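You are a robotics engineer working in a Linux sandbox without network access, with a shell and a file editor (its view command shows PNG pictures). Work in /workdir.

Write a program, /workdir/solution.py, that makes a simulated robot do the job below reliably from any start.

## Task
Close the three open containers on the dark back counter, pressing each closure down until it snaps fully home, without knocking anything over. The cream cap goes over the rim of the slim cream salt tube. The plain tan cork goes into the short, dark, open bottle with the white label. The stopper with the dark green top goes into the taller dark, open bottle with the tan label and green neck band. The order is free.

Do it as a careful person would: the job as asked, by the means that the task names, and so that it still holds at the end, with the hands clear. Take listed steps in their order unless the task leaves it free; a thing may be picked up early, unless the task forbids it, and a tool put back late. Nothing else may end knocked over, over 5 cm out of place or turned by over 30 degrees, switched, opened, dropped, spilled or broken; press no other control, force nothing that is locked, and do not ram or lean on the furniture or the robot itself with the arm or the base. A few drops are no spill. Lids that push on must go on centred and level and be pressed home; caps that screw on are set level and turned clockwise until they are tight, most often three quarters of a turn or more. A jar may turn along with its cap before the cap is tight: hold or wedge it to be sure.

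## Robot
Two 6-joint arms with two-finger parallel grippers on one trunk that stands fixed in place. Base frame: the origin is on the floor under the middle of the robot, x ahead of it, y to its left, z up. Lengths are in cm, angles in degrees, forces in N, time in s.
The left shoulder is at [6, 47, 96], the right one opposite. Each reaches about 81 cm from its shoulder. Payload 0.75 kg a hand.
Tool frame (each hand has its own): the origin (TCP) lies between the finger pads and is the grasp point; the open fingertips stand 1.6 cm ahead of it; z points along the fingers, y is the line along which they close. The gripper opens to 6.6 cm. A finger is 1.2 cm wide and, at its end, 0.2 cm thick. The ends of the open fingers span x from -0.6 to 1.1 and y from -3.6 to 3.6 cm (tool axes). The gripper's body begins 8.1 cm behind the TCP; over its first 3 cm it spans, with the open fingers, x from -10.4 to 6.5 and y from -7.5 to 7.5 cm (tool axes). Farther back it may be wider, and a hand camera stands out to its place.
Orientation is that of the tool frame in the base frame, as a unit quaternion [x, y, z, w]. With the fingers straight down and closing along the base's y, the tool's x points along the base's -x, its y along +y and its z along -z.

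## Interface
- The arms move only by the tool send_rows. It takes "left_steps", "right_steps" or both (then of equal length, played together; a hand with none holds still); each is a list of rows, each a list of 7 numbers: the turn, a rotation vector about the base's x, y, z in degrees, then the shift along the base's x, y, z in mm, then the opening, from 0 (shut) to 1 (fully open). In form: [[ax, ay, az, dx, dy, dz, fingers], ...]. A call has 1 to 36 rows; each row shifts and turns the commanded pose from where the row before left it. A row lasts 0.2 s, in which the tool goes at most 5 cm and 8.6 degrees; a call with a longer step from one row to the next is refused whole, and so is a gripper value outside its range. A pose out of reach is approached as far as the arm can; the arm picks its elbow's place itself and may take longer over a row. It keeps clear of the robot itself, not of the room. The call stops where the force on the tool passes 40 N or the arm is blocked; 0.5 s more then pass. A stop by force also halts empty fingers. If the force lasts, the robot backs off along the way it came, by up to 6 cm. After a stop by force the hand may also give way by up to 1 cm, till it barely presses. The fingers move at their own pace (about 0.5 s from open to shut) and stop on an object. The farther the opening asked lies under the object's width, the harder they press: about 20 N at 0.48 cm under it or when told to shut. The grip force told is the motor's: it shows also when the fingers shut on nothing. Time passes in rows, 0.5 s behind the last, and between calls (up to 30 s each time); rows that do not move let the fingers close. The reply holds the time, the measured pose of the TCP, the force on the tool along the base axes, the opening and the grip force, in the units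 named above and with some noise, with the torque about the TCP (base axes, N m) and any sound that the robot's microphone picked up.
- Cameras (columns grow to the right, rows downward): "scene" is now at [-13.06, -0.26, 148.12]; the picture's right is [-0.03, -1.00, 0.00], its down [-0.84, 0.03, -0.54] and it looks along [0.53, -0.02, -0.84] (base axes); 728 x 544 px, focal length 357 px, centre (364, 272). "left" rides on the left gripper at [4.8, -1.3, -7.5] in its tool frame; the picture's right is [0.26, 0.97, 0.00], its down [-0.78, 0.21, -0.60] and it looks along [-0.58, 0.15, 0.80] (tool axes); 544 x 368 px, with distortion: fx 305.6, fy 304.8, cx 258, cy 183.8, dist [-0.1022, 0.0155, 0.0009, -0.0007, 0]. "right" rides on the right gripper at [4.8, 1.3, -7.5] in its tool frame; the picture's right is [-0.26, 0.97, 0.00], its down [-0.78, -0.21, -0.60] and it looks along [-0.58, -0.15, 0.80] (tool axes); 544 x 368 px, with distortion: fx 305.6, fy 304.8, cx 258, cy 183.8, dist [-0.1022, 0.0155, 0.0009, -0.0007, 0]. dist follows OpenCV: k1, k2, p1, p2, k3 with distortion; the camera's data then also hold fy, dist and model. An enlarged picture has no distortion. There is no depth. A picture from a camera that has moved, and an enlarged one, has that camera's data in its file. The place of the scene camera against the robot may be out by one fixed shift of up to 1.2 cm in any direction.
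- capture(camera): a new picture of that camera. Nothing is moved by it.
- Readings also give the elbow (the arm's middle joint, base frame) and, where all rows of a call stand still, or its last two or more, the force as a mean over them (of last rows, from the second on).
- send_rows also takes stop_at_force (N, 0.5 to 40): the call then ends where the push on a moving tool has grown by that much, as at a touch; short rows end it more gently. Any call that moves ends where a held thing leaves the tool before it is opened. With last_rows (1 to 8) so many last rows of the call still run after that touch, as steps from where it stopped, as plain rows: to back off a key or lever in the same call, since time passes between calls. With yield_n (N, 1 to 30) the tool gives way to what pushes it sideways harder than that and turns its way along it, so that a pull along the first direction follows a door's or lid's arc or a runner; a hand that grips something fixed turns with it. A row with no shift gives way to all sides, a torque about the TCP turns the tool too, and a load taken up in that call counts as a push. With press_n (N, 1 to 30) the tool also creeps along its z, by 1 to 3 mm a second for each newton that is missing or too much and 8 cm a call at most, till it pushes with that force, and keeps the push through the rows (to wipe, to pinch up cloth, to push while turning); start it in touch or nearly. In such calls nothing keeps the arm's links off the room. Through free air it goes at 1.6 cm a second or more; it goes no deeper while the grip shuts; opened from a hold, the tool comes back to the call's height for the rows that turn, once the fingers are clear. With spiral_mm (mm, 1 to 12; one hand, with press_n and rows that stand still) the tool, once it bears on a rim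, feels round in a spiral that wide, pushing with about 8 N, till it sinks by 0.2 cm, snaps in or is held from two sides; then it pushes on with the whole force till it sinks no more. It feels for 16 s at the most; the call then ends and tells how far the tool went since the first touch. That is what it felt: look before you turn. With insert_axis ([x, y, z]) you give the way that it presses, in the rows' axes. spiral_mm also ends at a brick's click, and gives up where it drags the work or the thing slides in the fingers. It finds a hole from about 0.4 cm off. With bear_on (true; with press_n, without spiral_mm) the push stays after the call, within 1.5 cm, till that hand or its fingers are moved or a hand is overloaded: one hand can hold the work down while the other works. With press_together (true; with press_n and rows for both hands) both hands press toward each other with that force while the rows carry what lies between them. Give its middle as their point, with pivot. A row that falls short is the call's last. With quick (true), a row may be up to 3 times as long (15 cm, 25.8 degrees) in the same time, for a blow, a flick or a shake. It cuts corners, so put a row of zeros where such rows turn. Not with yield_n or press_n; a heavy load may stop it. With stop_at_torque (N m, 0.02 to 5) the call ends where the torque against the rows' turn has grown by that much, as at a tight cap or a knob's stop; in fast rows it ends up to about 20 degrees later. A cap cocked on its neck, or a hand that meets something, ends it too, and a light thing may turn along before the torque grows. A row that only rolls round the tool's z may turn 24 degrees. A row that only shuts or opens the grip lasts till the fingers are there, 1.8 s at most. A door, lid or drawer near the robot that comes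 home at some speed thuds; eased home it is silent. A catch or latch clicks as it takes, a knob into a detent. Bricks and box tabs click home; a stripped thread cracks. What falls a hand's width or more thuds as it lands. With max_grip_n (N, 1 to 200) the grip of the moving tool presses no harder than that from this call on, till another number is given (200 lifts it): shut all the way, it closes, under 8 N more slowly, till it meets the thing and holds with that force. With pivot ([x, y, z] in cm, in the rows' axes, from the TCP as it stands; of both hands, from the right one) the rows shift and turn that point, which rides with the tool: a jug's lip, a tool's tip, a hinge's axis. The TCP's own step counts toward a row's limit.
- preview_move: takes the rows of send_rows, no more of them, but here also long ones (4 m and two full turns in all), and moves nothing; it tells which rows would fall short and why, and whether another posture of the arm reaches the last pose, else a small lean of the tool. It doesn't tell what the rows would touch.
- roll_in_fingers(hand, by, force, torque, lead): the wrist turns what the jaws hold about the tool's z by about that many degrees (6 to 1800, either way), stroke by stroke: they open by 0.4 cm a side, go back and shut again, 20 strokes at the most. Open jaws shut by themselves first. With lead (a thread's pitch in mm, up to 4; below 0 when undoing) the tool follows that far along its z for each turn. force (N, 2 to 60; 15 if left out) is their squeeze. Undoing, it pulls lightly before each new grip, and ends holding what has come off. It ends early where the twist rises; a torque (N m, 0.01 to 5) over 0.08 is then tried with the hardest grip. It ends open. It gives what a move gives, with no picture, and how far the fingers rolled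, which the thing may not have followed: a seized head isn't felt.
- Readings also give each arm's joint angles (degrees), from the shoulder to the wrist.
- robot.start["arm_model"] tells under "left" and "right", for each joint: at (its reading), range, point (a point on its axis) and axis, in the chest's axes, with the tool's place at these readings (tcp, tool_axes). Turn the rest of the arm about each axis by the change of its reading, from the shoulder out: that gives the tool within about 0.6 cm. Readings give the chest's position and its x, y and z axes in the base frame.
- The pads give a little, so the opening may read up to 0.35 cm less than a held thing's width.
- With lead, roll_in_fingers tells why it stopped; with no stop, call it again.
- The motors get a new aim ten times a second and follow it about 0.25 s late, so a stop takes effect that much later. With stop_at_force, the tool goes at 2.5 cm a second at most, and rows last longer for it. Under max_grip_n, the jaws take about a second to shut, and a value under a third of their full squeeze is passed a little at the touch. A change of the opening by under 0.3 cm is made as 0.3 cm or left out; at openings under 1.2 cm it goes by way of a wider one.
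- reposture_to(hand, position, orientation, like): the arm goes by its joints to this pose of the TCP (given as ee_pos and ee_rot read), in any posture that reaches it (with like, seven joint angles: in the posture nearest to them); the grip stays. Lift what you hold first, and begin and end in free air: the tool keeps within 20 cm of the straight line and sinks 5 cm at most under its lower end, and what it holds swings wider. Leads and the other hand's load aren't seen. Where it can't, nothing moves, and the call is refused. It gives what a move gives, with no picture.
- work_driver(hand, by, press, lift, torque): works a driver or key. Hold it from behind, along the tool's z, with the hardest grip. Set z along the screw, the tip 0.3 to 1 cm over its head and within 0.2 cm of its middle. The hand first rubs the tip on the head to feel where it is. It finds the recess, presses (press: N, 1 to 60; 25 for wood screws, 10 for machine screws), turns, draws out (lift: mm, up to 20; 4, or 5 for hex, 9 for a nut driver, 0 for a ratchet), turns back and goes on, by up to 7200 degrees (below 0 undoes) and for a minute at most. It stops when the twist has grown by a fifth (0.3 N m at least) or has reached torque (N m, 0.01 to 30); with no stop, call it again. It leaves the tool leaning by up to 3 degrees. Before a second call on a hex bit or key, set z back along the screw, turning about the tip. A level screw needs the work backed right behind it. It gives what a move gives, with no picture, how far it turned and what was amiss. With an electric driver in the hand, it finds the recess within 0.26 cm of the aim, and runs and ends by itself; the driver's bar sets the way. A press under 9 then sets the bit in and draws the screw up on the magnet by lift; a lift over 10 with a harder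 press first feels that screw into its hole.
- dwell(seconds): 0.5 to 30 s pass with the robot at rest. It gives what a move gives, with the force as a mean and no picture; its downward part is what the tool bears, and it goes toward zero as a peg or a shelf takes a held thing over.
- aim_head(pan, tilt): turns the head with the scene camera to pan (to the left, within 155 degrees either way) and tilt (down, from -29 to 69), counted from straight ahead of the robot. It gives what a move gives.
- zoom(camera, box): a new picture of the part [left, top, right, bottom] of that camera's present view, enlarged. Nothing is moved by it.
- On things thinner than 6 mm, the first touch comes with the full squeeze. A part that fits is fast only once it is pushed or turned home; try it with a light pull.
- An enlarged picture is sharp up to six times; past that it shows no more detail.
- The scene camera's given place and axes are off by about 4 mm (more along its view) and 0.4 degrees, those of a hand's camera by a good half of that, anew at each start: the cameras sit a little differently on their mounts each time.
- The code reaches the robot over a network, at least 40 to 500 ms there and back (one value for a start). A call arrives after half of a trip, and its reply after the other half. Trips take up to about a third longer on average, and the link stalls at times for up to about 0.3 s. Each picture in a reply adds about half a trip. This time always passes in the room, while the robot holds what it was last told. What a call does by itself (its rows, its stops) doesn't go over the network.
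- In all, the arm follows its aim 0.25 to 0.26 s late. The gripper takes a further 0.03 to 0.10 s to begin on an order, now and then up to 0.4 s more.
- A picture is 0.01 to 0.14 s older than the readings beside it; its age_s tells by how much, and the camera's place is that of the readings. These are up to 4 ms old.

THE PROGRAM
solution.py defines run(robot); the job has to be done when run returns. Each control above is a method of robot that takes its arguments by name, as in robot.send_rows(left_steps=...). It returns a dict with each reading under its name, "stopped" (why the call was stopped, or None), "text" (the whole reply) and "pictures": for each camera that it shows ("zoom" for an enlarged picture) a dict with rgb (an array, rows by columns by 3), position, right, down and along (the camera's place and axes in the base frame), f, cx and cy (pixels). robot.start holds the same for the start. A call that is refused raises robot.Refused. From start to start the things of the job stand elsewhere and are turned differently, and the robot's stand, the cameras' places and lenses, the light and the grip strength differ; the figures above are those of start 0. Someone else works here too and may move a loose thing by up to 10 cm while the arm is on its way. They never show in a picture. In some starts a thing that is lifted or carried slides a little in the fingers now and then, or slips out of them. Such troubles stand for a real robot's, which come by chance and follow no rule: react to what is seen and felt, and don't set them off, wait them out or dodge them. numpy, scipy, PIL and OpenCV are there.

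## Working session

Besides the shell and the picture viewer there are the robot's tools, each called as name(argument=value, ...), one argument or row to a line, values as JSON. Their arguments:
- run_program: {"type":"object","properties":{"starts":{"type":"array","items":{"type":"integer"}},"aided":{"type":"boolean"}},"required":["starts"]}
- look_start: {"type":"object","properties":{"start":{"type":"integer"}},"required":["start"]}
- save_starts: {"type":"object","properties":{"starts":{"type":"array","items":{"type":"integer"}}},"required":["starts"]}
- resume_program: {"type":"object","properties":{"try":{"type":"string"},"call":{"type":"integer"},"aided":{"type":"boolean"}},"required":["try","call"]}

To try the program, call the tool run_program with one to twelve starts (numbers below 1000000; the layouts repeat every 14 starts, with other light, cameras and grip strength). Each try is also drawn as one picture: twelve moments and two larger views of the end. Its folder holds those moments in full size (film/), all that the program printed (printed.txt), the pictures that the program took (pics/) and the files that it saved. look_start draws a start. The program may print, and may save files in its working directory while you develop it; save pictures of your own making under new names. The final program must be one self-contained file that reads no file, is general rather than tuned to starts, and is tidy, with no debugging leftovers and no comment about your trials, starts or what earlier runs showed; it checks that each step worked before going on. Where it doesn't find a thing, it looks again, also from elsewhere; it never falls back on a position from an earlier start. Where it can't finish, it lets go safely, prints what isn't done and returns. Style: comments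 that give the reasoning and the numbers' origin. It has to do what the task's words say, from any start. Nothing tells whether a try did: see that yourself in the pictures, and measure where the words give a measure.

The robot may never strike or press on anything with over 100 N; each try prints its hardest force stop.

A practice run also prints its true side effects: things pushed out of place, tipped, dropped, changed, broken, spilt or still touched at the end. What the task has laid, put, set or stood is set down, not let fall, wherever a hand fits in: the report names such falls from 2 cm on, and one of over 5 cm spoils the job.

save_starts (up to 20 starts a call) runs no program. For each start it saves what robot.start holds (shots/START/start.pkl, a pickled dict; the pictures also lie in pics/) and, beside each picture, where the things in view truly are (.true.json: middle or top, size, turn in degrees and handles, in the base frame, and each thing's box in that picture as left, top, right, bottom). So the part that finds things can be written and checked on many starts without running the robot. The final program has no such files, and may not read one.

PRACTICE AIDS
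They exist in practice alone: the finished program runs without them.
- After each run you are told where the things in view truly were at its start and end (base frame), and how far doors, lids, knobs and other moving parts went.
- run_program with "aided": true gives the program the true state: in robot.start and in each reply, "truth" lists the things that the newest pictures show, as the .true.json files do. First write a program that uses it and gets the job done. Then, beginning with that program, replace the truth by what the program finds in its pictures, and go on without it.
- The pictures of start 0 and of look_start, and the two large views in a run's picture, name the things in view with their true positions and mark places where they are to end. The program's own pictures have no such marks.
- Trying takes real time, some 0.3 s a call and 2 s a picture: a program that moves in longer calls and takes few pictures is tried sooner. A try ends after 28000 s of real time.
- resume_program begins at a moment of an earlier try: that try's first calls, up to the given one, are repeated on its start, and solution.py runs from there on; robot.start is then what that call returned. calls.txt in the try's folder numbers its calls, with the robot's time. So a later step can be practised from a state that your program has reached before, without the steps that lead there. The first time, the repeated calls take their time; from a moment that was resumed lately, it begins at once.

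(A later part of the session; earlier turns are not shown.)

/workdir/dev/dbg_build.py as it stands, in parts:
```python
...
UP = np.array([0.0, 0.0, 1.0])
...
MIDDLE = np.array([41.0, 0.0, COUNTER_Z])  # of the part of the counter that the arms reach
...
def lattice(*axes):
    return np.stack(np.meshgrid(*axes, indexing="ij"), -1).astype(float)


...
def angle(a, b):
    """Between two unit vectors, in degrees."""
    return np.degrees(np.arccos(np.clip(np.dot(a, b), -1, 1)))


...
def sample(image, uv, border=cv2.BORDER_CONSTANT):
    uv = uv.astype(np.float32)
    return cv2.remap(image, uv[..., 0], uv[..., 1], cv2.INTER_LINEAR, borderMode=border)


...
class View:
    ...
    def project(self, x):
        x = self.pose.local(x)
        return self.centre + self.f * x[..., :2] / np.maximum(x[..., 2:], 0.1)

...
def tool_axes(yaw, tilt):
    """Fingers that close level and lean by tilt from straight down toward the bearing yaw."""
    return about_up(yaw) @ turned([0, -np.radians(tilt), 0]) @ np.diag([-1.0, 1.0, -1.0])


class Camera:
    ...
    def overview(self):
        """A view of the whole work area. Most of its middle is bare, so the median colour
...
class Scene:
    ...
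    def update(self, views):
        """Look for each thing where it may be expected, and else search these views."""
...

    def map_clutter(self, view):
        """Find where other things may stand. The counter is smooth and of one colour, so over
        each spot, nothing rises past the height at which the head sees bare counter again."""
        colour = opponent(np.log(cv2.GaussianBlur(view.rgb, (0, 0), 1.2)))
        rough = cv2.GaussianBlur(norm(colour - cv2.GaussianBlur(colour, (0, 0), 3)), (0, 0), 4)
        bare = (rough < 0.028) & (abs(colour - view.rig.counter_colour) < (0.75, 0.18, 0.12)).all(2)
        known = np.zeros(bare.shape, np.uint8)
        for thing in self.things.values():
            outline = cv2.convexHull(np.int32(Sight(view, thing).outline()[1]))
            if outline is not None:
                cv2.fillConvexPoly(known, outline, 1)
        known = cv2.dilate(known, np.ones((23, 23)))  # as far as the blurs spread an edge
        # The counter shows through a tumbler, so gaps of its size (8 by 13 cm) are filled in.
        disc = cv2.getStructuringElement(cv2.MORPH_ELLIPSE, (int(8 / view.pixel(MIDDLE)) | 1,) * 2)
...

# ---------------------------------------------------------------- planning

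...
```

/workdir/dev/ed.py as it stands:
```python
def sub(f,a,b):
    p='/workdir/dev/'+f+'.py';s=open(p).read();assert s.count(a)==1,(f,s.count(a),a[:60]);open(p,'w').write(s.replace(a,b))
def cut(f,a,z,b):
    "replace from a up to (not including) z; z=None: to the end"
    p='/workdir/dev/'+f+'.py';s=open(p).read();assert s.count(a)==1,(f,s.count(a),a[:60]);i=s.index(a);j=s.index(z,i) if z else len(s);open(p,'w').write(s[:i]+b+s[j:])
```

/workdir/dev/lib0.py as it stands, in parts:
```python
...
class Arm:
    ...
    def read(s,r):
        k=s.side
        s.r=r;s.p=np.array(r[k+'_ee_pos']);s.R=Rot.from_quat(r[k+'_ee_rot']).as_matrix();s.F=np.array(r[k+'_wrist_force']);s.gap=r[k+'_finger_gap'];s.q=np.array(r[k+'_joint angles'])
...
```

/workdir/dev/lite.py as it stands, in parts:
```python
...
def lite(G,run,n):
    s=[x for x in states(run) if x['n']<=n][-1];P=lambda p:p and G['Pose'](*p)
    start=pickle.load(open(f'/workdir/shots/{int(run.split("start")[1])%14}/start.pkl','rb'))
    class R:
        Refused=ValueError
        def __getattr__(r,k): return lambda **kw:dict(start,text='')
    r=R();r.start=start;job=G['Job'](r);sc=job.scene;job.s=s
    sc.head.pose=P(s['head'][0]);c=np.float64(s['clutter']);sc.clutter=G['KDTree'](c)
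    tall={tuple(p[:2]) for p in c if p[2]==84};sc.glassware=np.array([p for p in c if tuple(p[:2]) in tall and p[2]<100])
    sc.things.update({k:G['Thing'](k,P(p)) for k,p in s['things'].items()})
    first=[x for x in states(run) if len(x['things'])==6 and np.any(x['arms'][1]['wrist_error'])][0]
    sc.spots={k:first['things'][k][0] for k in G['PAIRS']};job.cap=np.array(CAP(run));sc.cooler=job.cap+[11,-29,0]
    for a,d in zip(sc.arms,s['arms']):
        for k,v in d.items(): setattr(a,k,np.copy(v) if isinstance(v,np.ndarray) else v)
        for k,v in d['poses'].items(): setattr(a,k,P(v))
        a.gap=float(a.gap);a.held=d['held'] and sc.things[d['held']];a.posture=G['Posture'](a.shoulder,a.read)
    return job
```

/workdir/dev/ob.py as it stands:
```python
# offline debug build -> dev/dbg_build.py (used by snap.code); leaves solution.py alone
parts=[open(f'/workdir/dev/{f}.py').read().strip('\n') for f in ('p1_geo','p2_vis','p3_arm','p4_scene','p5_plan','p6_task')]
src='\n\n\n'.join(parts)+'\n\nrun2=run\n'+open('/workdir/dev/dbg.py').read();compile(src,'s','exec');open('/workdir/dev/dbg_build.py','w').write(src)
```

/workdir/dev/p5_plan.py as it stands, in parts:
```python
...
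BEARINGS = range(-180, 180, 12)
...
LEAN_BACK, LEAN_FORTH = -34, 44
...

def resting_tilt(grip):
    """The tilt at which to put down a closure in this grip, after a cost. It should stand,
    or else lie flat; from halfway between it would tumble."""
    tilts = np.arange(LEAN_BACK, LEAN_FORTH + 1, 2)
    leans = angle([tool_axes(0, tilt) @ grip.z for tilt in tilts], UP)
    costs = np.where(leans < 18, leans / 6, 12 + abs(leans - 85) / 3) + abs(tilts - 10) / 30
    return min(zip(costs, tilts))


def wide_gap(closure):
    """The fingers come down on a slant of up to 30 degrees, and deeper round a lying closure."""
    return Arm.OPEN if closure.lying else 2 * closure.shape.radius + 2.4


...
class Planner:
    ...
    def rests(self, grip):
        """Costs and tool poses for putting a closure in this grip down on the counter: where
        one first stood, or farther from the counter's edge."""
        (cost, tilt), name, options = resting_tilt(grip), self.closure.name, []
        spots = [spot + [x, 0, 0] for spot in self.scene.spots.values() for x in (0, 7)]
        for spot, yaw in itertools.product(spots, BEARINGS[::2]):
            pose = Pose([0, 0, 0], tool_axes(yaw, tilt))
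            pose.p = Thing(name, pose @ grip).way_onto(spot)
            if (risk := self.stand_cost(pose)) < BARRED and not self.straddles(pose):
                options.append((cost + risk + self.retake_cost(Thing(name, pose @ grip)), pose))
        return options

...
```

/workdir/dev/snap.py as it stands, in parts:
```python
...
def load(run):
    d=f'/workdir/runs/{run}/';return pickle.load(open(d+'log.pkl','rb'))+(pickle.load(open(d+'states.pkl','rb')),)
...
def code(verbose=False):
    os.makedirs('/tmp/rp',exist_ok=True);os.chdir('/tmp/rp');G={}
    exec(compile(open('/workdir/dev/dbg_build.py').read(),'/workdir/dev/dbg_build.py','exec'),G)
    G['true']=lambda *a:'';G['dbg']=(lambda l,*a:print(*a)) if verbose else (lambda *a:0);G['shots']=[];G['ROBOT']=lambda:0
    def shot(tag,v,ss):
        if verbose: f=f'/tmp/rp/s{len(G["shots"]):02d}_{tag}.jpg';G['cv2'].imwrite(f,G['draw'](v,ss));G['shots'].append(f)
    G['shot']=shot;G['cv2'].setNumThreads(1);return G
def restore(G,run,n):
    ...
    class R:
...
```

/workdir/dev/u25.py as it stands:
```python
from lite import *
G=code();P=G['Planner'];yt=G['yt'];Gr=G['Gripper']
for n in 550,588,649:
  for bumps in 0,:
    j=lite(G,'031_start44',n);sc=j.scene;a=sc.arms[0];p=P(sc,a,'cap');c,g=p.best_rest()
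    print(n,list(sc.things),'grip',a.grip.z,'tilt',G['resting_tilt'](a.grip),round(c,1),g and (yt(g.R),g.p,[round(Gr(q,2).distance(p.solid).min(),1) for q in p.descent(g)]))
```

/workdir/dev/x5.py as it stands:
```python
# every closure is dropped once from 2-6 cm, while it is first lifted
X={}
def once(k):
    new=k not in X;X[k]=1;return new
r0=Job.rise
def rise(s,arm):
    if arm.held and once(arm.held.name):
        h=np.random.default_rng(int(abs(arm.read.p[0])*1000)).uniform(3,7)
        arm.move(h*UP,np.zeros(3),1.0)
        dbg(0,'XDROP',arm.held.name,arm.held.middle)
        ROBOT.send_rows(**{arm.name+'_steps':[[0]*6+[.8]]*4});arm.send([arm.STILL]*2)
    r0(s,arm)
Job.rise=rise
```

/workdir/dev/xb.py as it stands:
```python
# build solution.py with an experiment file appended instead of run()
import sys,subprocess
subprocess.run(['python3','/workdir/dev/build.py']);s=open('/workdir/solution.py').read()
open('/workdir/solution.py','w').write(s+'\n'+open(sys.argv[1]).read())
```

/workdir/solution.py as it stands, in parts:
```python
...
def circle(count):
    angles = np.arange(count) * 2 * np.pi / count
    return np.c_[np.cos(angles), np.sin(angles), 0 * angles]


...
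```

```bash
cd /workdir/dev && python3 - <<'E'
from ed import *
cut('p5_plan','def resting_tilt(grip):','def wide_gap(','''def resting_tilts(grip):
    """Costs and tilts for putting down a closure in this grip: the best, and 10 degrees, which
    takes least room. It should stand, or else lie flat; from halfway between it would tumble."""
    tilts = np.arange(LEAN_BACK, LEAN_FORTH + 1, 2)
    leans = angle([tool_axes(0, tilt) @ grip.z for tilt in tilts], UP)
    costs = np.where(leans < 18, leans / 6, 12 + abs(leans - 85) / 3) + abs(tilts - 10) / 30
    return [(cost, tilt) for cost, tilt in zip(costs, tilts) if cost == costs.min() or tilt == 10]


''')
sub('p5_plan','''        (cost, tilt), name, options = resting_tilt(grip), self.closure.name, []
''','''        name, options = self.closure.name, []
''')
sub('p5_plan','for spot, yaw in itertools.product(spots, BEARINGS[::2]):','for (cost, tilt), spot, yaw in itertools.product(resting_tilts(grip), spots, BEARINGS[::2]):')
E
python3 ob.py; sed -i "s/G\['resting_tilt'\]/G['resting_tilts']/" u25.py; python3 u25.py | sed 's/np.float64//g;s/np.int64//g' | cut -c1-260; python3 xb.py x5.py
```

```text
550 ['tall', 'short', 'tube', 'cork', 'stopper', 'cap'] grip [-0.05  0.99  0.11] tilt [((15.567476712680437), (10))] 38.2 ('12/10', array([32.63,  7.64, 76.35]), [(2.6), (2.6), (4.4)])
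588 ['tall', 'short', 'tube', 'stopper', 'cap'] grip [0.   0.97 0.26] tilt [((18.554641866680683), (10)), ((18.354353620436836), (44))] 27.1 ('156/10', array([30.5 , 15.42, 76.28]), [(0.7), (2.3), (3.9)])
649 ['cap', 'tall', 'short', 'tube', 'cork'] grip [0.   0.97 0.26] tilt [((18.554641866680686), (10)), ((18.354353620436836), (44))] 40.8 ('12/10', array([32.56,  7.87, 76.28]), [(2.5), (2.6), (4.3)])
1932 lines
```

run_program(
  starts=[44,58,56,61,65,66],
  aided=true,
)

```text
start 44: the program ran to its end; ended at 1330 s after 1000 calls; force stops 0; side effects: none; picture: runs/032_start44/film.png
truly, at the start (base frame, cm): 
truly, at the end (base frame, cm): 
truly, parts that move: wine cooler door turns from 0 (shut) to 88 (open) degrees: 0 at the start, 0 to 0 on the way, 0 at the end; middle drawer slides from 0 (shut) to 360 (open) mm: 0 at the start, 0 to 0 on the way, 0 at the end
Setback: the cork slipped out of the fingers
Setback: the stopper slipped out of the fingers
Setback: the cap slipped out of the fingers
Setback: neither hand can get at the cap
Setback: neither hand can get at the cap
Setback: neither hand can get at the cap
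Not done: the cap is not snapped home on its container.

start 58: the program ran to its end; ended at 1724 s after 1178 calls; force stops 0; side effects: none; picture: runs/032_start58/film.png
truly, at the start (base frame, cm): salt tube middle [38.8, 9.7, 78.4], turned -39.0 degrees; gin bottle middle [33.4, 28.0, 82.1], turned 57.0 degrees; gin bottle middle [41.6, -2.8, 84.5], turned 65.0 degrees; syrup bottle cap middle [46.0, -14.0, 94.6], turned -98.0 degrees; gin bottle stopper middle [32.0, 0.0, 75.5], turned -90.0 degrees; salt tube cap middle [33.0, 8.0, 75.0], turned -90.0 degrees; syrup bottle middle [46.0, -14.0, 84.6], turned -98.0 degrees; gin bottle stopper middle [31.0, 16.0, 75.5], turned -90.0 degrees; tall ribbed glass middle [47.0, 27.6, 80.2], turned -46.0 degrees; vermouth bottle cap middle [53.5, -30.6, 106.2], turned -97.0 degrees; cocktail glass middle [62.2, 35.9, 135.0], turned -90.0 degrees; ribbed glass middle [47.0, 36.0, 78.4], turned -57.0 degrees; wine glass middle [61.7, 23.3, 138.8], turned -90.0 degrees; snack dish middle [60.0, 1.3, 79.6], turned -90.0 degrees; tall ribbed glass middle [55.5, 34.8, 80.2], turned -13.0 degrees; ribbed glass middle [47.0, 44.0, 78.4], turned -68.0 degrees
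truly, at the end (base frame, cm): salt tube middle [38.7, 9.9, 78.4], turned -39.0 degrees; gin bottle middle [33.4, 28.0, 82.1], turned 57.0 degrees; gin bottle middle [41.6, -2.8, 84.5], turned 65.0 degrees; gin bottle stopper middle [33.4, 28.0, 90.1], turned 104.0 degrees; wine cooler door middle [45.8, -40.1, 97.5], turned to 0.0 degrees (shut 0.0, open 88.0); syrup bottle cap middle [46.0, -14.0, 94.6], turned -98.0 degrees; vermouth bottle cap middle [53.5, -30.6, 106.2], turned -97.0 degrees; gin bottle stopper middle [41.6, -2.8, 95.0], turned 140.0 degrees; salt tube cap middle [38.7, 9.9, 82.1], turned 0.0 degrees; tall ribbed glass middle [47.0, 27.6, 80.2], turned -46.0 degrees; ribbed glass middle [47.0, 36.0, 78.4], turned -57.0 degrees; vermouth bottle middle [53.5, -30.6, 92.7], turned -97.0 degrees; syrup bottle middle [46.0, -14.0, 84.6], turned -98.0 degrees; white aperitif bottle cap middle [54.0, -45.8, 106.7], turned -106.0 degrees; ribbed glass middle [47.0, 44.0, 78.4], turned -68.0 degrees; tall ribbed glass middle [55.5, 34.8, 80.2], turned -13.0 degrees
truly, parts that move: wine cooler door turns from 0 (shut) to 88 (open) degrees: 0 at the start, 0 to 0 on the way, 0 at the end; middle drawer slides from 0 (shut) to 360 (open) mm: 0 at the start, 0 to 0 on the way, 0 at the end
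Setback: the cork slipped out of the fingers
Setback: the stopper slipped out of the fingers
Setback: the cap slipped out of the fingers
Setback: the fingers missed the stopper
Setback: the cork is not clearly seen over its container
Setback: the fingers missed the stopper
Setback: the stopper sits badly in the fingers
Setback: the left hand has no room to work on the stopper
Setback: the left hand has no room to work on the stopper
Setback: the left hand has no room to work on the stopper
Setback: the left hand has no room to work on the stopper
All three closures have snapped home.

start 56: the program ran to its end; ended at 904 s after 774 calls; force stops 0; side effects: none; picture: runs/032_start56/film.png
truly, at the start (base frame, cm): salt tube middle [47.9, 2.4, 78.4], turned 42.0 degrees; gin bottle middle [46.2, 23.2, 82.1], turned 103.0 degrees; gin bottle middle [45.9, -21.1, 84.5], turned -171.0 degrees; syrup bottle cap middle [56.0, -24.0, 94.6], turned -98.0 degrees; gin bottle stopper middle [42.0, -10.0, 75.5], turned -90.0 degrees; gin bottle stopper middle [41.0, 6.0, 75.5], turned -90.0 degrees; tall ribbed glass middle [57.0, 17.6, 80.2], turned -46.0 degrees; salt tube cap middle [43.0, -2.0, 75.0], turned -90.0 degrees; syrup bottle middle [56.0, -24.0, 84.6], turned -98.0 degrees; ribbed glass middle [57.0, 26.0, 78.4], turned -57.0 degrees; ribbed glass middle [57.0, 34.0, 78.4], turned -68.0 degrees; tall ribbed glass middle [65.5, 24.8, 80.2], turned -13.0 degrees; ribbed glass middle [65.5, 16.4, 78.4], turned -2.0 degrees; ribbed glass middle [65.5, 8.1, 78.4], turned 9.0 degrees; wine cooler door middle [55.8, -50.1, 97.5], turned to 0.0 degrees (shut 0.0, open 88.0); tall ribbed glass middle [57.0, 42.5, 80.2], turned -79.0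 degrees
truly, at the end (base frame, cm): salt tube middle [47.9, 2.4, 78.4], turned 42.0 degrees; gin bottle middle [46.2, 23.3, 82.1], turned 104.0 degrees; gin bottle middle [46.0, -21.1, 84.5], turned -171.0 degrees; gin bottle stopper middle [46.0, -21.1, 95.0], turned -123.0 degrees; gin bottle stopper middle [46.2, 23.3, 90.1], turned -106.0 degrees; syrup bottle cap middle [56.0, -24.0, 94.6], turned -98.0 degrees; tall ribbed glass middle [57.0, 17.6, 80.2], turned -46.0 degrees; ribbed glass middle [57.0, 26.0, 78.4], turned -57.0 degrees; wine cooler door middle [55.8, -50.1, 97.5], turned to 0.0 degrees (shut 0.0, open 88.0); ribbed glass middle [57.0, 34.0, 78.4], turned -68.0 degrees; syrup bottle middle [56.0, -24.0, 84.6], turned -98.0 degrees; vermouth bottle cap middle [63.5, -40.6, 106.2], turned -97.0 degrees; tall ribbed glass middle [57.0, 42.5, 80.2], turned -79.0 degrees; salt tube cap middle [42.7, -2.2, 75.5], turned -141.0 degrees
truly, parts that move: wine cooler door turns from 0 (shut) to 88 (open) degrees: 0 at the start, 0 to 0 on the way, 0 at the end; middle drawer slides from 0 (shut) to 360 (open) mm: 0 at the start, 0 to 0 on the way, 0 at the end; right drawer slides from 0 (shut) to 360 (open) mm: 0 at the start, 0 to 0 on the way, 0 at the end
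Setback: the cork slipped out of the fingers
Setback: neither hand can get at the stopper
Setback: neither hand can get at the cap
Setback: neither hand can get at the cork
Setback: the stopper slipped out of the fingers
Setback: neither hand can get at the cap
Setback: neither hand can get at the stopper
Setback: the cap slipped out of the fingers
Setback: neither hand can get at the stopper
Setback: neither hand can get at the stopper
Setback: neither hand can get at the cap
Setback: neither hand can get at the cap
Not done: the cap is not snapped home on its container.

start 61: the program ran to its end; ended at 1091 s after 853 calls; force stops 0; side effects: none; picture: runs/032_start61/film.png
truly, at the start (base frame, cm): salt tube middle [42.9, 3.4, 78.4], turned 144.0 degrees; gin bottle middle [36.1, 27.7, 82.1], turned 44.0 degrees; gin bottle middle [40.7, -13.6, 84.5], turned 154.0 degrees; syrup bottle cap middle [51.0, -14.0, 94.6], turned -98.0 degrees; gin bottle stopper middle [37.0, 0.0, 75.5], turned -90.0 degrees; syrup bottle middle [51.0, -14.0, 84.6], turned -98.0 degrees; salt tube cap middle [38.0, 8.0, 75.0], turned -90.0 degrees; tall ribbed glass middle [52.0, 27.6, 80.2], turned -46.0 degrees; gin bottle stopper middle [36.0, 16.0, 75.5], turned -90.0 degrees; vermouth bottle cap middle [58.5, -30.6, 106.2], turned -97.0 degrees; ribbed glass middle [52.0, 36.0, 78.4], turned -57.0 degrees; wine cooler door middle [50.8, -40.1, 97.5], turned to 0.0 degrees (shut 0.0, open 88.0); ribbed glass middle [52.0, 44.0, 78.4], turned -68.0 degrees; tall ribbed glass middle [60.5, 34.8, 80.2], turned -13.0 degrees; ribbed glass middle [60.5, 26.4, 78.4], turned -2.0 degrees; cocktail glass middle [67.2, 35.9, 135.0], turned -90.0 degrees
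truly, at the end (base frame, cm): salt tube middle [42.7, 3.7, 78.4], turned 144.0 degrees; gin bottle middle [36.1, 27.6, 82.1], turned 44.0 degrees; gin bottle middle [40.7, -13.5, 84.5], turned 154.0 degrees; gin bottle stopper middle [36.1, 27.6, 90.1], turned -47.0 degrees; gin bottle stopper middle [40.7, -13.5, 95.0], turned -140.0 degrees; wine cooler door middle [50.8, -40.1, 97.5], turned to 0.0 degrees (shut 0.0, open 88.0); syrup bottle cap middle [51.0, -14.0, 94.6], turned -98.0 degrees; vermouth bottle cap middle [58.5, -30.6, 106.2], turned -97.0 degrees; tall ribbed glass middle [52.0, 27.6, 80.2], turned -46.0 degrees; salt tube cap middle [42.7, 3.7, 82.1], turned 143.0 degrees; ribbed glass middle [52.0, 36.0, 78.4], turned -57.0 degrees; syrup bottle middle [51.0, -14.0, 84.6], turned -98.0 degrees; vermouth bottle middle [58.5, -30.6, 92.7], turned -97.0 degrees; white aperitif bottle cap middle [59.0, -45.8, 106.7], turned -106.0 degrees; ribbed glass middle [52.0, 44.0, 78.4], turned -68.0 degrees; ball scoop middle [63.4, -36.4, 122.3], turned -145.0 degrees
truly, parts that move: wine cooler door turns from 0 (shut) to 88 (open) degrees: 0 at the start, 0 to 0 on the way, 0 at the end; middle drawer slides from 0 (shut) to 360 (open) mm: 0 at the start, 0 to 0 on the way, 0 at the end
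Setback: the cork slipped out of the fingers
Setback: the stopper slipped out of the fingers
Setback: the cap slipped out of the fingers
Setback: the cork is not clearly seen over its container
Setback: the cork is not clearly seen over its container
All three closures have snapped home.

start 65: the program ran to its end; ended at 812 s after 606 calls; force stops 0; side effects: none; picture: runs/032_start65/film.png
truly, at the start (base frame, cm): salt tube middle [37.6, -1.4, 78.4], turned -97.0 degrees; gin bottle middle [42.7, 21.7, 82.1], turned -38.0 degrees; gin bottle middle [45.7, -25.2, 84.5], turned -91.0 degrees; syrup bottle cap middle [56.0, -24.0, 94.6], turned -98.0 degrees; gin bottle stopper middle [42.0, -10.0, 75.5], turned -90.0 degrees; salt tube cap middle [43.0, -2.0, 75.0], turned -90.0 degrees; syrup bottle middle [56.0, -24.0, 84.6], turned -98.0 degrees; gin bottle stopper middle [41.0, 6.0, 75.5], turned -90.0 degrees; tall ribbed glass middle [57.0, 17.6, 80.2], turned -46.0 degrees; wine cooler door middle [55.8, -50.1, 97.5], turned to 0.0 degrees (shut 0.0, open 88.0); vermouth bottle middle [63.5, -40.6, 92.7], turned -97.0 degrees; ribbed glass middle [57.0, 26.0, 78.4], turned -57.0 degrees
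truly, at the end (base frame, cm): salt tube middle [37.4, -1.5, 78.4], turned -98.0 degrees; gin bottle middle [42.7, 21.8, 82.1], turned -38.0 degrees; gin bottle middle [45.7, -25.2, 84.5], turned -90.0 degrees; gin bottle stopper middle [45.7, -25.2, 95.0], turned 159.0 degrees; gin bottle stopper middle [42.7, 21.8, 90.1], turned 94.0 degrees; syrup bottle cap middle [56.0, -24.0, 94.6], turned -98.0 degrees; salt tube cap middle [37.4, -1.5, 82.1], turned -96.0 degrees; wine cooler door middle [55.8, -50.1, 97.5], turned to 0.0 degrees (shut 0.0, open 88.0); syrup bottle middle [56.0, -24.0, 84.6], turned -98.0 degrees; vermouth bottle cap middle [63.5, -40.6, 106.2], turned -97.0 degrees; tall ribbed glass middle [57.0, 17.6, 80.2], turned -46.0 degrees; ribbed glass middle [57.0, 26.0, 78.4], turned -57.0 degrees; ribbed glass middle [57.0, 34.0, 78.4], turned -68.0 degrees
truly, parts that move: wine cooler door turns from 0 (shut) to 88 (open) degrees: 0 at the start, 0 to 0 on the way, 0 at the end; middle drawer slides from 0 (shut) to 360 (open) mm: 0 at the start, 0 to 0 on the way, 0 at the end
Setback: the cork slipped out of the fingers
Setback: the stopper slipped out of the fingers
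Setback: neither hand can get at the stopper
Setback: the cork would not go on
Setback: the cork is not clearly seen over its container
Setback: the left hand met something on its way down
All three closures have snapped home.

start 66: the program ran to its end; ended at 1255 s after 1049 calls; force stops 0; side effects: none; picture: runs/032_start66/film.png
truly, at the start (base frame, cm): salt tube middle [41.3, -15.1, 78.4], turned 152.0 degrees; gin bottle middle [31.7, 16.3, 82.1], turned 58.0 degrees; gin bottle middle [26.8, -18.4, 84.5], turned -20.0 degrees; syrup bottle cap middle [46.0, -24.0, 94.6], turned -98.0 degrees; gin bottle stopper middle [31.0, 6.0, 75.5], turned -90.0 degrees; tall ribbed glass middle [47.0, 17.6, 80.2], turned -46.0 degrees; salt tube cap middle [33.0, -2.0, 75.0], turned -90.0 degrees; syrup bottle middle [46.0, -24.0, 84.6], turned -98.0 degrees; gin bottle stopper middle [32.0, -10.0, 75.5], turned -90.0 degrees; ribbed glass middle [47.0, 26.0, 78.4], turned -57.0 degrees; ribbed glass middle [55.5, 8.1, 78.4], turned 9.0 degrees; wine cooler door middle [45.8, -50.1, 97.5], turned to 0.0 degrees (shut 0.0, open 88.0); ribbed glass middle [55.5, 16.4, 78.4], turned -2.0 degrees; amaro bottle cap middle [70.0, -18.4, 102.9], turned -108.0 degrees; vermouth bottle middle [53.5, -40.6, 92.7], turned -97.0 degrees; tall ribbed glass middle [55.5, 24.8, 80.2], turned -13.0 degrees
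truly, at the end (base frame, cm): salt tube middle [41.8, -15.6, 78.4], turned 153.0 degrees; gin bottle middle [31.7, 16.3, 82.1], turned 58.0 degrees; gin bottle middle [26.8, -18.4, 84.5], turned -20.0 degrees; gin bottle stopper middle [26.8, -18.4, 95.0], turned 134.0 degrees; gin bottle stopper middle [31.7, 16.3, 90.3], turned -22.0 degrees; syrup bottle cap middle [46.0, -24.0, 94.6], turned -98.0 degrees; vermouth bottle cap middle [53.5, -40.6, 106.2], turned -97.0 degrees; salt tube cap middle [41.8, -15.6, 82.1], turned -172.0 degrees; wine cooler door middle [45.8, -50.1, 97.5], turned to 0.0 degrees (shut 0.0, open 88.0); syrup bottle middle [46.0, -24.0, 84.6], turned -98.0 degrees; tall ribbed glass middle [47.0, 17.6, 80.2], turned -46.0 degrees; ribbed glass middle [47.0, 26.0, 78.4], turned -57.0 degrees; ribbed glass middle [47.0, 34.0, 78.4], turned -68.0 degrees; vermouth bottle middle [53.5, -40.6, 92.7], turned -97.0 degrees; tall ribbed glass middle [47.0, 42.5, 80.2], turned -79.0 degrees; tall ribbed glass middle [55.5, 24.8, 80.2], turned -13.0 degrees
truly, parts that move: wine cooler door turns from 0 (shut) to 88 (open) degrees: 0 at the start, 0 to 0 on the way, 0 at the end; middle drawer slides from 0 (shut) to 360 (open) mm: 0 at the start, 0 to 0 on the way, 0 at the end
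Setback: the cork slipped out of the fingers
Setback: the stopper slipped out of the fingers
Setback: the cap slipped out of the fingers
Setback: the cork is not clearly seen over its container
Setback: the cap would not go on
All three closures have snapped home.
```

```bash
cd /workdir/dev && cp final_a.py ../solution.py && python3 rep.py 032 | cut -c1-260; python3 clr.py 032
```

```text
032_start44 calls 1000 Not done: the cap is not snapped home on its conta 
  [14]  cork l 3.48 24/10 <[44] XDROP cork [30.17 16.25 80.56]> <[46] the cork slipped out of the fingers> 
  [61]  stopper l 3.90 -24/30 <[92] XDROP stopper [31.19 0.36 77.93]> <[94] the stopper slipped out of the fingers> 
  [109]  cap l 6.58 24/10 <[138] XDROP cap [32.29 8.8 79.18]> <[140] the cap slipped out of the fingers> 
  [158]  cork l 5.69 84/20 ?cap[161] 
  [165]  cork l 5.51 84/20 ?cap[168] ?cap[177] ?cap[186] 
  [189]  cork l 5.50 84/20 ->72/22 IN SNAP F19 dr0.20 d1.53 
  [272] RECO stopper l 48.47 -84/44 
  [282] RECO stopper l 48.00 -84/44 ->rest-96/34 
  [360] RECO cap l 45.22 72/34 
  [373] RECO cap l 45.12 72/34 ->rest60/44 
  [454] RECO stopper l 44.75 -4/34 
  [467] RECO stopper l 41.97 -9/34 ->rest-60/10 
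  [537] RECO cap l 23.93 -30/5 
  [547] RECO cap l 12.59 59/34 ->rest60/44 
  [638]  stopper r 10.81 29/24 ?cap[641] ?cap[650] ?cap[659] 
  [662]  stopper r 10.64 29/24 
  [669]  stopper r 10.58 29/24 ->12/64 IN SNAP F22 dr0.11 d1.60 
  [758] RECO cap l 46.78 60/34 
  [771] RECO cap l 46.66 60/34 ->rest60/44 
  [854] RECO cap l 24.80 -30/15 
  [864] RECO cap l 10.59 60/34 ->rest60/44 <[958] neither hand can get at the cap> <[972] neither hand can get at the cap> <[986] neither hand can get at the cap>
032_start56 calls 774 Not done: the cap is not snapped home on its conta 
  [14]  cork l 3.52 -36/10 <[45] XDROP cork [39.87 7.29 77.67]> <[47] the cork slipped out of the fingers> <[62] neither hand can get at the stopper> <[71] neither hand can get at the cap> <[80] neither hand can get at the cork> 
  [89]  stopper r 4.49 -36/20 <[120] XDROP stopper [ 41.08 -10.02 79.71]> <[122] the stopper slipped out of the fingers> <[137] neither hand can get at the cap> 
  [146]  cork l 10.01 -67/15 
  [159]  cork l 10.03 -68/15 ->60/76 r IN SNAP F12 dr0.13 d1.56 <[263] neither hand can get at the stopper> 
  [272]  cap l 9.99 -24/40 <[305] XDROP cap [42.27 -0.99 78.13]> <[307] the cap slipped out of the fingers> 
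  [323] RECO stopper r 49.73 -84/24 
  [333] RECO stopper r 49.59 -84/24 ->rest-12/44 
  [408] RECO cap l 45.80 -72/34 
  [424] RECO cap l 45.51 -72/34 ->rest-60/44 route10000.0[451] <[451] NOWAY> ->rest-60/44 route10000.0[451] <[451] NOWAY> ->rest-60/44 route10000.0[451] <[451] NOWAY> ->rest-60/44 route10000.0[451] <[451] NOWAY> ->rest-36/44 <[498] neither hand can get at the 
  [507] RECO cap r 36.21 52/25 
  [520] RECO cap r 36.64 53/24 ->rest60/10 <[575] neither hand can get at the stopper> 
  [584] RECO cap r 39.61 59/15 
  [597] RECO cap r 39.79 59/15 ->rest36/10 
  [657]  stopper r 13.21 -9/5 
  [670]  stopper r 12.65 -9/5 ->60/72 route20000.0[694] <[694] NOWAY> ->-48/72 IN SNAP F20 dr0.07 d1.58 <[756] neither hand can get at the cap> <[765] neither hand can get at the cap>
032_start58 calls 1178 All three closures have snapped home. 
  [14]  cork l 7.06 60/30 <[52] XDROP cork [29.98 17.37 79.32]> <[54] the cork slipped out of the fingers> 
  [69]  stopper l 3.96 0/30 <[101] XDROP stopper [31.08 1.37 78.48]> <[103] the stopper slipped out of the fingers> 
  [118]  cap l 5.66 12/10 <[146] XDROP cap [31.79 9.48 78.16]> <[148] the cap slipped out of the fingers> 
  [163] RECO cork l 47.57 26/24 
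  [173] RECO cork l 47.98 26/24 ->rest108/10 
  [232] RECO stopper l 46.60 17/24 
  [245] RECO stopper l 46.64 18/24 <[267] the fingers missed the stopper> 
  [282] RECO cap l 42.99 24/5 
  [301] RECO cap l 42.70 24/5 slid0.2[325] slid0.3[325] ->rest36/10 
  [357]  cork l 13.92 19/34 
  [373]  cork l 13.79 19/34 ->-60/55 <[415] the cork is not clearly seen over its container> ->-12/54 route20000.0[415] <[415] NOWAY> ->-60/54 IN nosnap F26 dr0.08 d1.15 
  [466] RECO stopper l 47.77 15/24 
  [479] RECO stopper l 47.70 16/24 <[503] the fingers missed the stopper> 
  [518] RECO cap l 41.87 39/15 
  [540] RECO cap l 42.43 38/15 ->rest36/10 
  [593] PUSH cork l 4.78 -60/35 SNAP F14 dr0.11 d1.43 
  [633] RECO stopper l 35.50 15/34 
  [646] RECO stopper l 35.67 15/34 slid0.5[668] slid0.7[668] slid0.6[668] <[668] the stopper sits badly in the fingers> ->rest-36/10 
  [710] RECO cap l 45.11 37/15 
  [729] RECO cap l 44.88 37/15 ->rest-60/10 
  [792]  stopper l 12.44 53/34 
  [811]  stopper l 5.81 56/24 ->None <[849] the left hand has no room to work on the stopper> ->None <[850] the left hand has no room to work on the stopper> ->None <[850] the left hand has no room to work on the stopper> ->None <[850] the left hand has no roo
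  [884] RECO cap l 33.43 -151/5 
  [906] RECO cap l 33.26 -151/5 ->rest60/10 
  [981]  stopper l 9.61 70/34 
  [991]  stopper l 9.63 71/34 ->-84/55 IN SNAP F19 dr0.12 d1.55 
  [1076]  cap l 8.68 59/34 
  [1086]  cap l 8.52 59/34 ->36/57 IN SNAP F17 dr0.31 d1.48
032_start61 calls 853 All three closures have snapped home. 
  [14]  cork l 3.25 36/10 <[42] XDROP cork [35.79 16.76 78.68]> <[44] the cork slipped out of the fingers> 
  [59]  stopper r 3.21 48/10 <[91] XDROP stopper [36.8 -0.6 77.61]> <[93] the stopper slipped out of the fingers> 
  [108]  cap l 3.59 -48/20 <[137] XDROP cap [37.69 8.54 79.41]> <[139] the cap slipped out of the fingers> 
  [157] RECO cork l 44.12 84/34 ?cap[160] 
  [164] RECO cork l 42.85 96/34 ?cap[167] 
  [171] RECO cork l 44.05 84/34 ?cap[174] 
  [176] RECO cork l 44.01 96/34 
  [183] RECO cork l 44.04 96/34 ->rest12/44 
  [256] RECO stopper l 45.47 -72/34 
  [269] RECO stopper l 44.99 -72/34 ->rest60/44 
  [332] RECO cap l 47.59 0/34 
  [345] RECO cap l 47.36 0/34 ->rest-12/44 
  [415]  cork l 9.72 -169/5 
  [428]  cork l 9.45 -168/5 ->-60/88 route10045.8[450] <[450] NOWAY> ->-60/88 route10045.8[450] <[450] NOWAY> ->48/88 slid0.4[463] <[465] the cork is not clearly seen over its container> ->0/85 slid0.5[472] <[477] the cork is not clearly seen over its containe
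  [563]  stopper l 7.26 60/5 
  [573]  stopper l 7.10 58/5 ->-96/70 route20000.0[596] <[596] NOWAY> ->-36/70 r IN SNAP F8 dr0.07 d1.41 
  [677] RECO cap l 21.43 -14/15 
  [690] RECO cap l 20.71 -13/15 ->rest-132/10 
  [759]  cap l 7.37 47/34 
  [772]  cap l 7.22 47/34 ->-72/54 IN SNAP F17 dr0.19 d1.65
032_start65 calls 606 All three closures have snapped home. 
  [14]  cork l 4.66 -96/10 <[46] XDROP cork [40.26 7.14 77.43]> <[48] the cork slipped out of the fingers> 
  [63]  stopper r 3.91 36/20 <[90] XDROP stopper [ 41.13 -10.1 77.87]> <[92] the stopper slipped out of the fingers> 
  [107]  cap r 7.94 108/30 <[140] XDROP cap [42.16 -2.06 75.76]> slid0.8[144] ->113/29 IN SNAP F22 dr0.18 d1.86 
  [191] RECO cork l 37.80 -110/15 
  [204] RECO cork l 36.26 -111/15 ->rest-156/10 <[260] neither hand can get at the stopper> 
  [269]  cork l 8.97 -66/24 
  [282]  cork l 8.73 -66/25 slid0.3[306] ->-48/66 route10000.0[306] <[306] NOWAY> ->48/66 r r <[383] the cork would not go on> ->-48/66 route20000.0[384] <[384] NOWAY> ->0/66 slid0.4[397] r <[424] the cork is not clearly seen over its container> ->48/66 b1.2 <
  [513]  stopper r 4.60 72/20 ->-35/20 slid0.5[564] IN SNAP F20 dr0.10 d1.52
032_start66 calls 1049 All three closures have snapped home. 
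  [14]  cork l 3.76 48/20 <[44] XDROP cork [30.25 7.03 79.9 ]> <[46] the cork slipped out of the fingers> 
  [61]  stopper r 4.07 -72/20 <[98] XDROP stopper [ 31.18 -10.09 77.47]> <[100] the stopper slipped out of the fingers> 
  [115]  cap r 5.64 0/30 <[148] XDROP cap [32.26 -2.33 79.28]> <[150] the cap slipped out of the fingers> 
  [169] RECO cork l 48.40 84/34 ?cap[172] 
  [177] RECO cork l 48.38 84/34 
  [190] RECO cork l 48.33 84/34 ->rest-36/44 route85.8[219] 
  [266]  stopper r 9.78 -96/30 ->121/30 route102.9[305] IN SNAP F18 dr0.16 d1.54 
  [377] RECO cap l 42.12 -108/34 
  [399] RECO cap l 41.80 -108/34 ->rest-108/44 route10020.6[424] <[424] NOWAY> ->rest-36/44 
  [466] RECO cork r 20.41 43/24 
  [488] RECO cork r 19.53 43/24 ->rest84/10 
  [556] RECO cap r 20.38 -36/5 
  [572] RECO cap r 19.94 -36/5 ->rest-36/10 
  [632]  cork r 6.96 -6/34 
  [651]  cork r 6.57 -6/34 ->96/55 slid0.4[689] <[691] the cork is not clearly seen over its container> ->84/52 IN #[722]['heard: pop'] SNAP F17 dr0.07 d1.51 
  [737]  cap r 8.59 144/34 
  [756]  cap r 8.28 144/34 ->-47/58 r r r r r <[926] the cap would not go on> ->-48/59 r r r IN SNAP F18 dr0.21 d1.50
032_start44 [-0.5 -0.3] tall 1.1[345l] tube 1.2[887l] short 1.4[259l]
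032_start56 [-0.5  0.7] tube 0.7[484l] tall 1.0[693r] short 1.7[421l]
032_start58 [-0.6  0.7] tube 0.3[869l] tall 0.5[769l] short 0.6[688l]
032_start61 [0.3 0.1] tube 1.6[354l] short 1.7[744l] tall 2.5[88r] glass 3.5[429l]
032_start65 [-0.1  0.6] tube 0.8[141r] short 1.5[500l] tall 1.9[593r] handle 2.6[588r] door 3.1[593r] syrup 4.0[592r]
032_start66 [-0.5  0.5] tube 0.4[779r] short 0.5[211l] tall 1.3[364r] syrup 2.6[594r]
```

```bash
cd /workdir && md5sum solution.py
grep -h -o "heard: [a-z ,]*" runs/*/dbg.txt | sort | uniq -c; grep -l "pop" runs/*/dbg.txt
awk -F'[][]' '$2>=712 && $2<=736' runs/032_start66/dbg.txt | grep -E 'press|eased|heard|PRESS|on cork|route|mouth' | cut -c1-170
echo; echo "force z after easing, all runs since 018:"; cat runs/0{18,19,21,24,28,31,32}_*/dbg.txt | grep eased | sed 's/.*\] \[\([^]]*\)\]$/\1/' | awk '{print $3}' | sort -n | awk '{a[NR]=$1}END{print NR, a[1],a[2],a[3],a[int(NR*.1)],a[int(NR*.5)],a[int(NR*.9)],a[NR]}'
cat > dev/u26.py <<'E'
from lite import *
G=code();P=G['Planner'];cv2=G['cv2'];ims=[]
for n in 15,63,72,90,138:
    j=lite(G,'032_start56',n);sc=j.scene;im=np.zeros((330,300,3),np.uint8);U=lambda p:(int(150-3*p[1]),int(330-5*(p[0]-15)))
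    for p in sc.clutter.data: cv2.circle(im,U(p),3,(0,0,255) if p[2]>=84 else (0,160,255),-1)
    for k,t in sc.things.items(): cv2.circle(im,U(t.middle),5,(0,255,0),1)
    ims.append(im);print(n,j.s['n'],list(sc.things))
cv2.imwrite('/workdir/dev/m.png',np.hstack(ims))
E
cd dev && python3 u26.py
```

```text
b248e2ec24aa339c48b183e7b7ce312c  solution.py
      1 heard: pop
    180 heard: snap
      8 heard: thud
      1 heard: thud, thud
      1 heard: thud, thud, thud
runs/032_start66/dbg.txt
 [716] mouth 0.78/184 0.93/90 0.68/335 0.96/46 st [-0.04 -0.05 -0.44] lean0.8 grip [1.94 0.03 2.66] err [-1.12  0.86 -0.82]
  [717] press [-0.06 -0.04 -0.82] [-1.1 -2.   4.6] 2.2 False
  [718] press [-0.03 -0.04 -1.02] [-2.4 -3.8  7.6] 2.2 False
  [719] press [-0.04 -0.03 -1.07] [-2.2 -4.7 10.3] 2.2 False
  [720] press [ 0.01  0.04 -1.13] [-6.2 -9.  11.8] 2.2 False
[721] # send_rows ['heard: snap']
  [721] press [ 0.    0.06 -1.11] [-2.9 -3.1 17.3] 2.2 True
[722] # send_rows ['heard: pop']
  [722] eased [ 0.03  0.09 -1.07] [1.  1.4 6.3]
[722] PRESSED cork True 1.51
 [724] route 53.3 [31. 16. 94.] [31. 16. 94.] [ 23. -26. 111.] [ 23. -26. 106.]
 [735] on cork 0.90 0.93 [-0.01  0.01  1.41] cork[31.7, 16.3, 90.3]t0 short[31.7, 16.3, 82.1]t0

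force z after easing, all runs since 018:
175 -5.1 -4.1 -1.9 0.8 4.8 7.9 17.
15 14 ['tall', 'short', 'tube', 'cork', 'stopper', 'cap']
63 63 ['tall', 'short', 'tube', 'cork', 'stopper', 'cap']
72 72 ['tall', 'short', 'tube', 'cork', 'stopper', 'cap']
90 89 ['tall', 'short', 'tube', 'cork', 'stopper']
138 138 ['tall', 'short', 'tube', 'cork', 'stopper', 'cap']
```

View /workdir/dev/m.png

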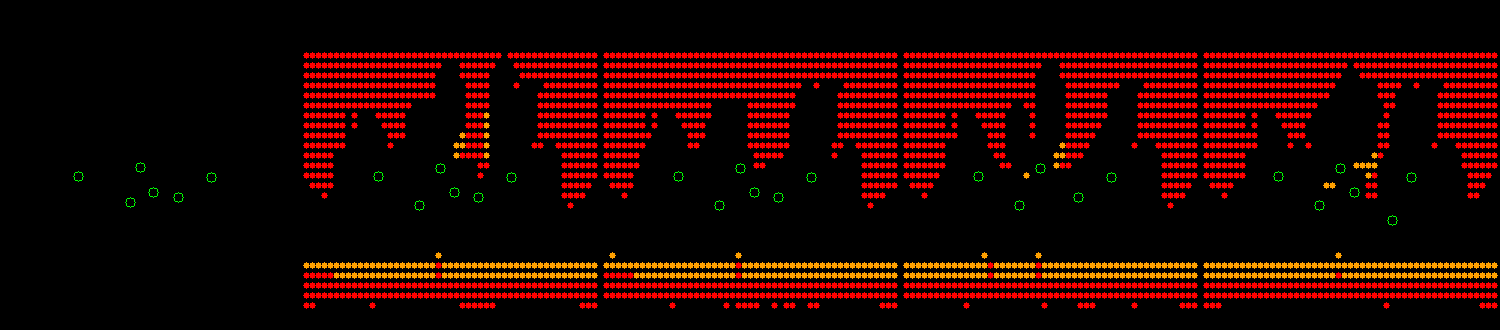

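```bash
cd /workdir/dev && cat > u27.py <<'E'
from snap import *
G=code();cv2=G['cv2'];ims=[]
for run in '032_start56','032_start44','032_start58','032_start61','032_start65','032_start66':
    S=load(run)[2];n=[s['n'] for s in S if 'survey' in s['stack'] and 'overview' in s['stack']][0];j=restore(G,run,n);sc=j.scene;v=sc.head.overview()
    colour=G['opponent'](np.log(cv2.GaussianBlur(v.rgb,(0,0),1.2)));rough=cv2.GaussianBlur(G['norm'](colour-cv2.GaussianBlur(colour,(0,0),3)),(0,0),4)
    uv=v.project(G['MIDDLE']+G['lattice'](range(-8,8),range(-15,15),[0])[:,:,0]);r=G['sample'](rough,uv);d=G['sample'](colour,uv)-sc.head.counter_colour
    print(run,'rough pct 10/25/50',np.percentile(r,[10,25,50]).round(4).tolist(),'counter',sc.head.counter_colour,'light pct',np.percentile(d[...,0],[3,97]))
    if len(ims)<2:
        im=G['draw'](v,[]);m=im.copy();m[rough>=.028,2]=255;m[(abs(colour-sc.head.counter_colour)>=(.75,.18,.12)).any(2),0]=255;ims.append(np.hstack([im,m])[60:440])
cv2.imwrite('/workdir/dev/m.png',np.vstack(ims))
E
python3 u27.py
```

```text
032_start56 rough pct 10/25/50 [0.0173, 0.0188, 0.0222] counter [4.18 0.15 0.08] light pct [-0.23  0.86]
032_start44 rough pct 10/25/50 [0.0112, 0.0146, 0.0227] counter [4.05 0.18 0.09] light pct [-0.21  1.28]
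032_start58 rough pct 10/25/50 [0.0176, 0.0205, 0.0287] counter [4.13 0.21 0.1 ] light pct [-0.23  1.26]
032_start61 rough pct 10/25/50 [0.0099, 0.0118, 0.0158] counter [4.18 0.19 0.1 ] light pct [-0.22  1.  ]
032_start65 rough pct 10/25/50 [0.0167, 0.0187, 0.0223] counter [4.15 0.19 0.08] light pct [-0.21  0.92]
032_start66 rough pct 10/25/50 [0.0121, 0.0138, 0.016] counter [4.1  0.16 0.06] light pct [-0.15  0.92]
```

View /workdir/dev/m.png

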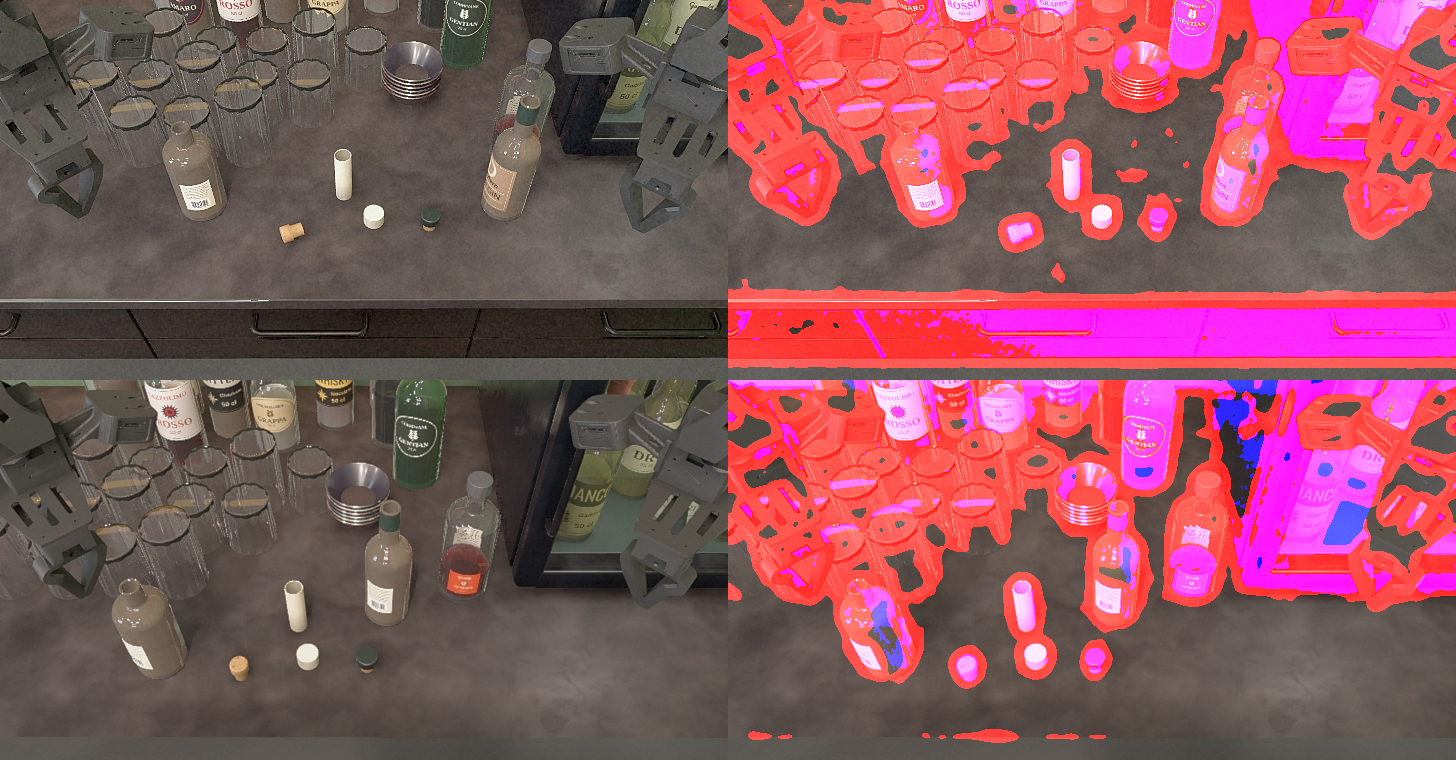

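```bash
cd /workdir/dev && md5sum ../solution.py && mkdir -p bak32 && cp p?_*.py bak32/ && cat > u28.py <<'E'
# clutter map variants: phantom columns on the bare counter vs. cover of the true front glasses
from snap import *
import inspect,textwrap
src=open('/workdir/dev/dbg_build.py').read();G=code();cv2=G['cv2']
body=textwrap.dedent(src[src.index('    def map_clutter'):src.index('# ---------------------------------------------------------------- planning')])
V={}
for tag,t in dict(old='0.028',hyp='np.hypot(0.026,g)',add13='max(0.028,g+0.013)',add16='max(0.028,g+0.016)').items():
    b=body.replace('    bare = (rough < 0.028)','    g=np.percentile(sample(rough,view.project(MIDDLE+lattice(range(-8,8),range(-15,15),[0])[:,:,0])),10)\n    bare = (rough < %s)'%t);L={};exec(b,G,L);V[tag]=L['map_clutter']
for run in '032_start56','032_start58','032_start65','032_start44','032_start66':
    S=load(run)[2];ns=[s['n'] for s in S if 'survey' in s['stack'] and 'overview' in s['stack'] and 'search' not in s['stack']][::3][:6];R={k:[] for k in V}
    for n in ns:
        j=restore(G,run,n);sc=j.scene;v=sc.head.overview();nx=restore(G,run,[s['n'] for s in S if s['n']>n+2 and 'update' not in s['stack']][0]);sc.things.update(nx.things)
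        gl=np.array([j.cap+[x,y,z] for x,y,z in[(14,19.6,82),(14,28,79),(22.5,10.1,79),(22.5,18.4,79)]])
        for k,f in V.items():
            f(sc,v);c=sc.glassware-j.cap;ph=(c[:,2]==74)&(c[:,0]>-8)&(c[:,0]<14)&(c[:,1]>-14)&(c[:,1]<8)
            R[k].append((ph.sum(),max(G['norm'](sc.glassware-p).min() for p in gl)))
    print(run,' | '.join('%s ph %s gl %.1f'%(k,[int(x[0]) for x in r],max(x[1] for x in r)) for k,r in R.items()),flush=True)
E
python3 u28.py
```

```text
b248e2ec24aa339c48b183e7b7ce312c  ../solution.py
032_start56 old ph [16, 28, 19, 6, 12, 7] gl 2.4 | hyp ph [0, 0, 0, 0, 0, 0] gl 2.4 | add13 ph [0, 0, 2, 0, 1, 0] gl 2.4 | add16 ph [0, 0, 0, 0, 0, 0] gl 2.7
032_start58 old ph [0, 0, 0, 0, 0, 0] gl 1.4 | hyp ph [0, 0, 0, 0, 0, 0] gl 1.4 | add13 ph [0, 0, 0, 0, 0, 0] gl 1.4 | add16 ph [0, 0, 0, 0, 0, 0] gl 1.4
032_start65 old ph [2, 0, 0, 3, 6, 0] gl 1.4 | hyp ph [0, 0, 0, 0, 0, 0] gl 2.2 | add13 ph [0, 0, 0, 0, 0, 0] gl 2.2 | add16 ph [0, 0, 0, 0, 0, 0] gl 2.7
032_start44 old ph [0, 0, 0, 0, 0, 0] gl 1.4 | hyp ph [0, 0, 0, 0, 0, 0] gl 1.4 | add13 ph [0, 0, 0, 0, 0, 0] gl 1.4 | add16 ph [0, 0, 0, 0, 0, 0] gl 1.4
032_start66 old ph [0, 0, 0, 0, 0, 0] gl 2.7 | hyp ph [0, 0, 0, 0, 0, 0] gl 2.7 | add13 ph [0, 0, 0, 0, 0, 0] gl 2.7 | add16 ph [0, 0, 0, 0, 0, 0] gl 2.7
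```

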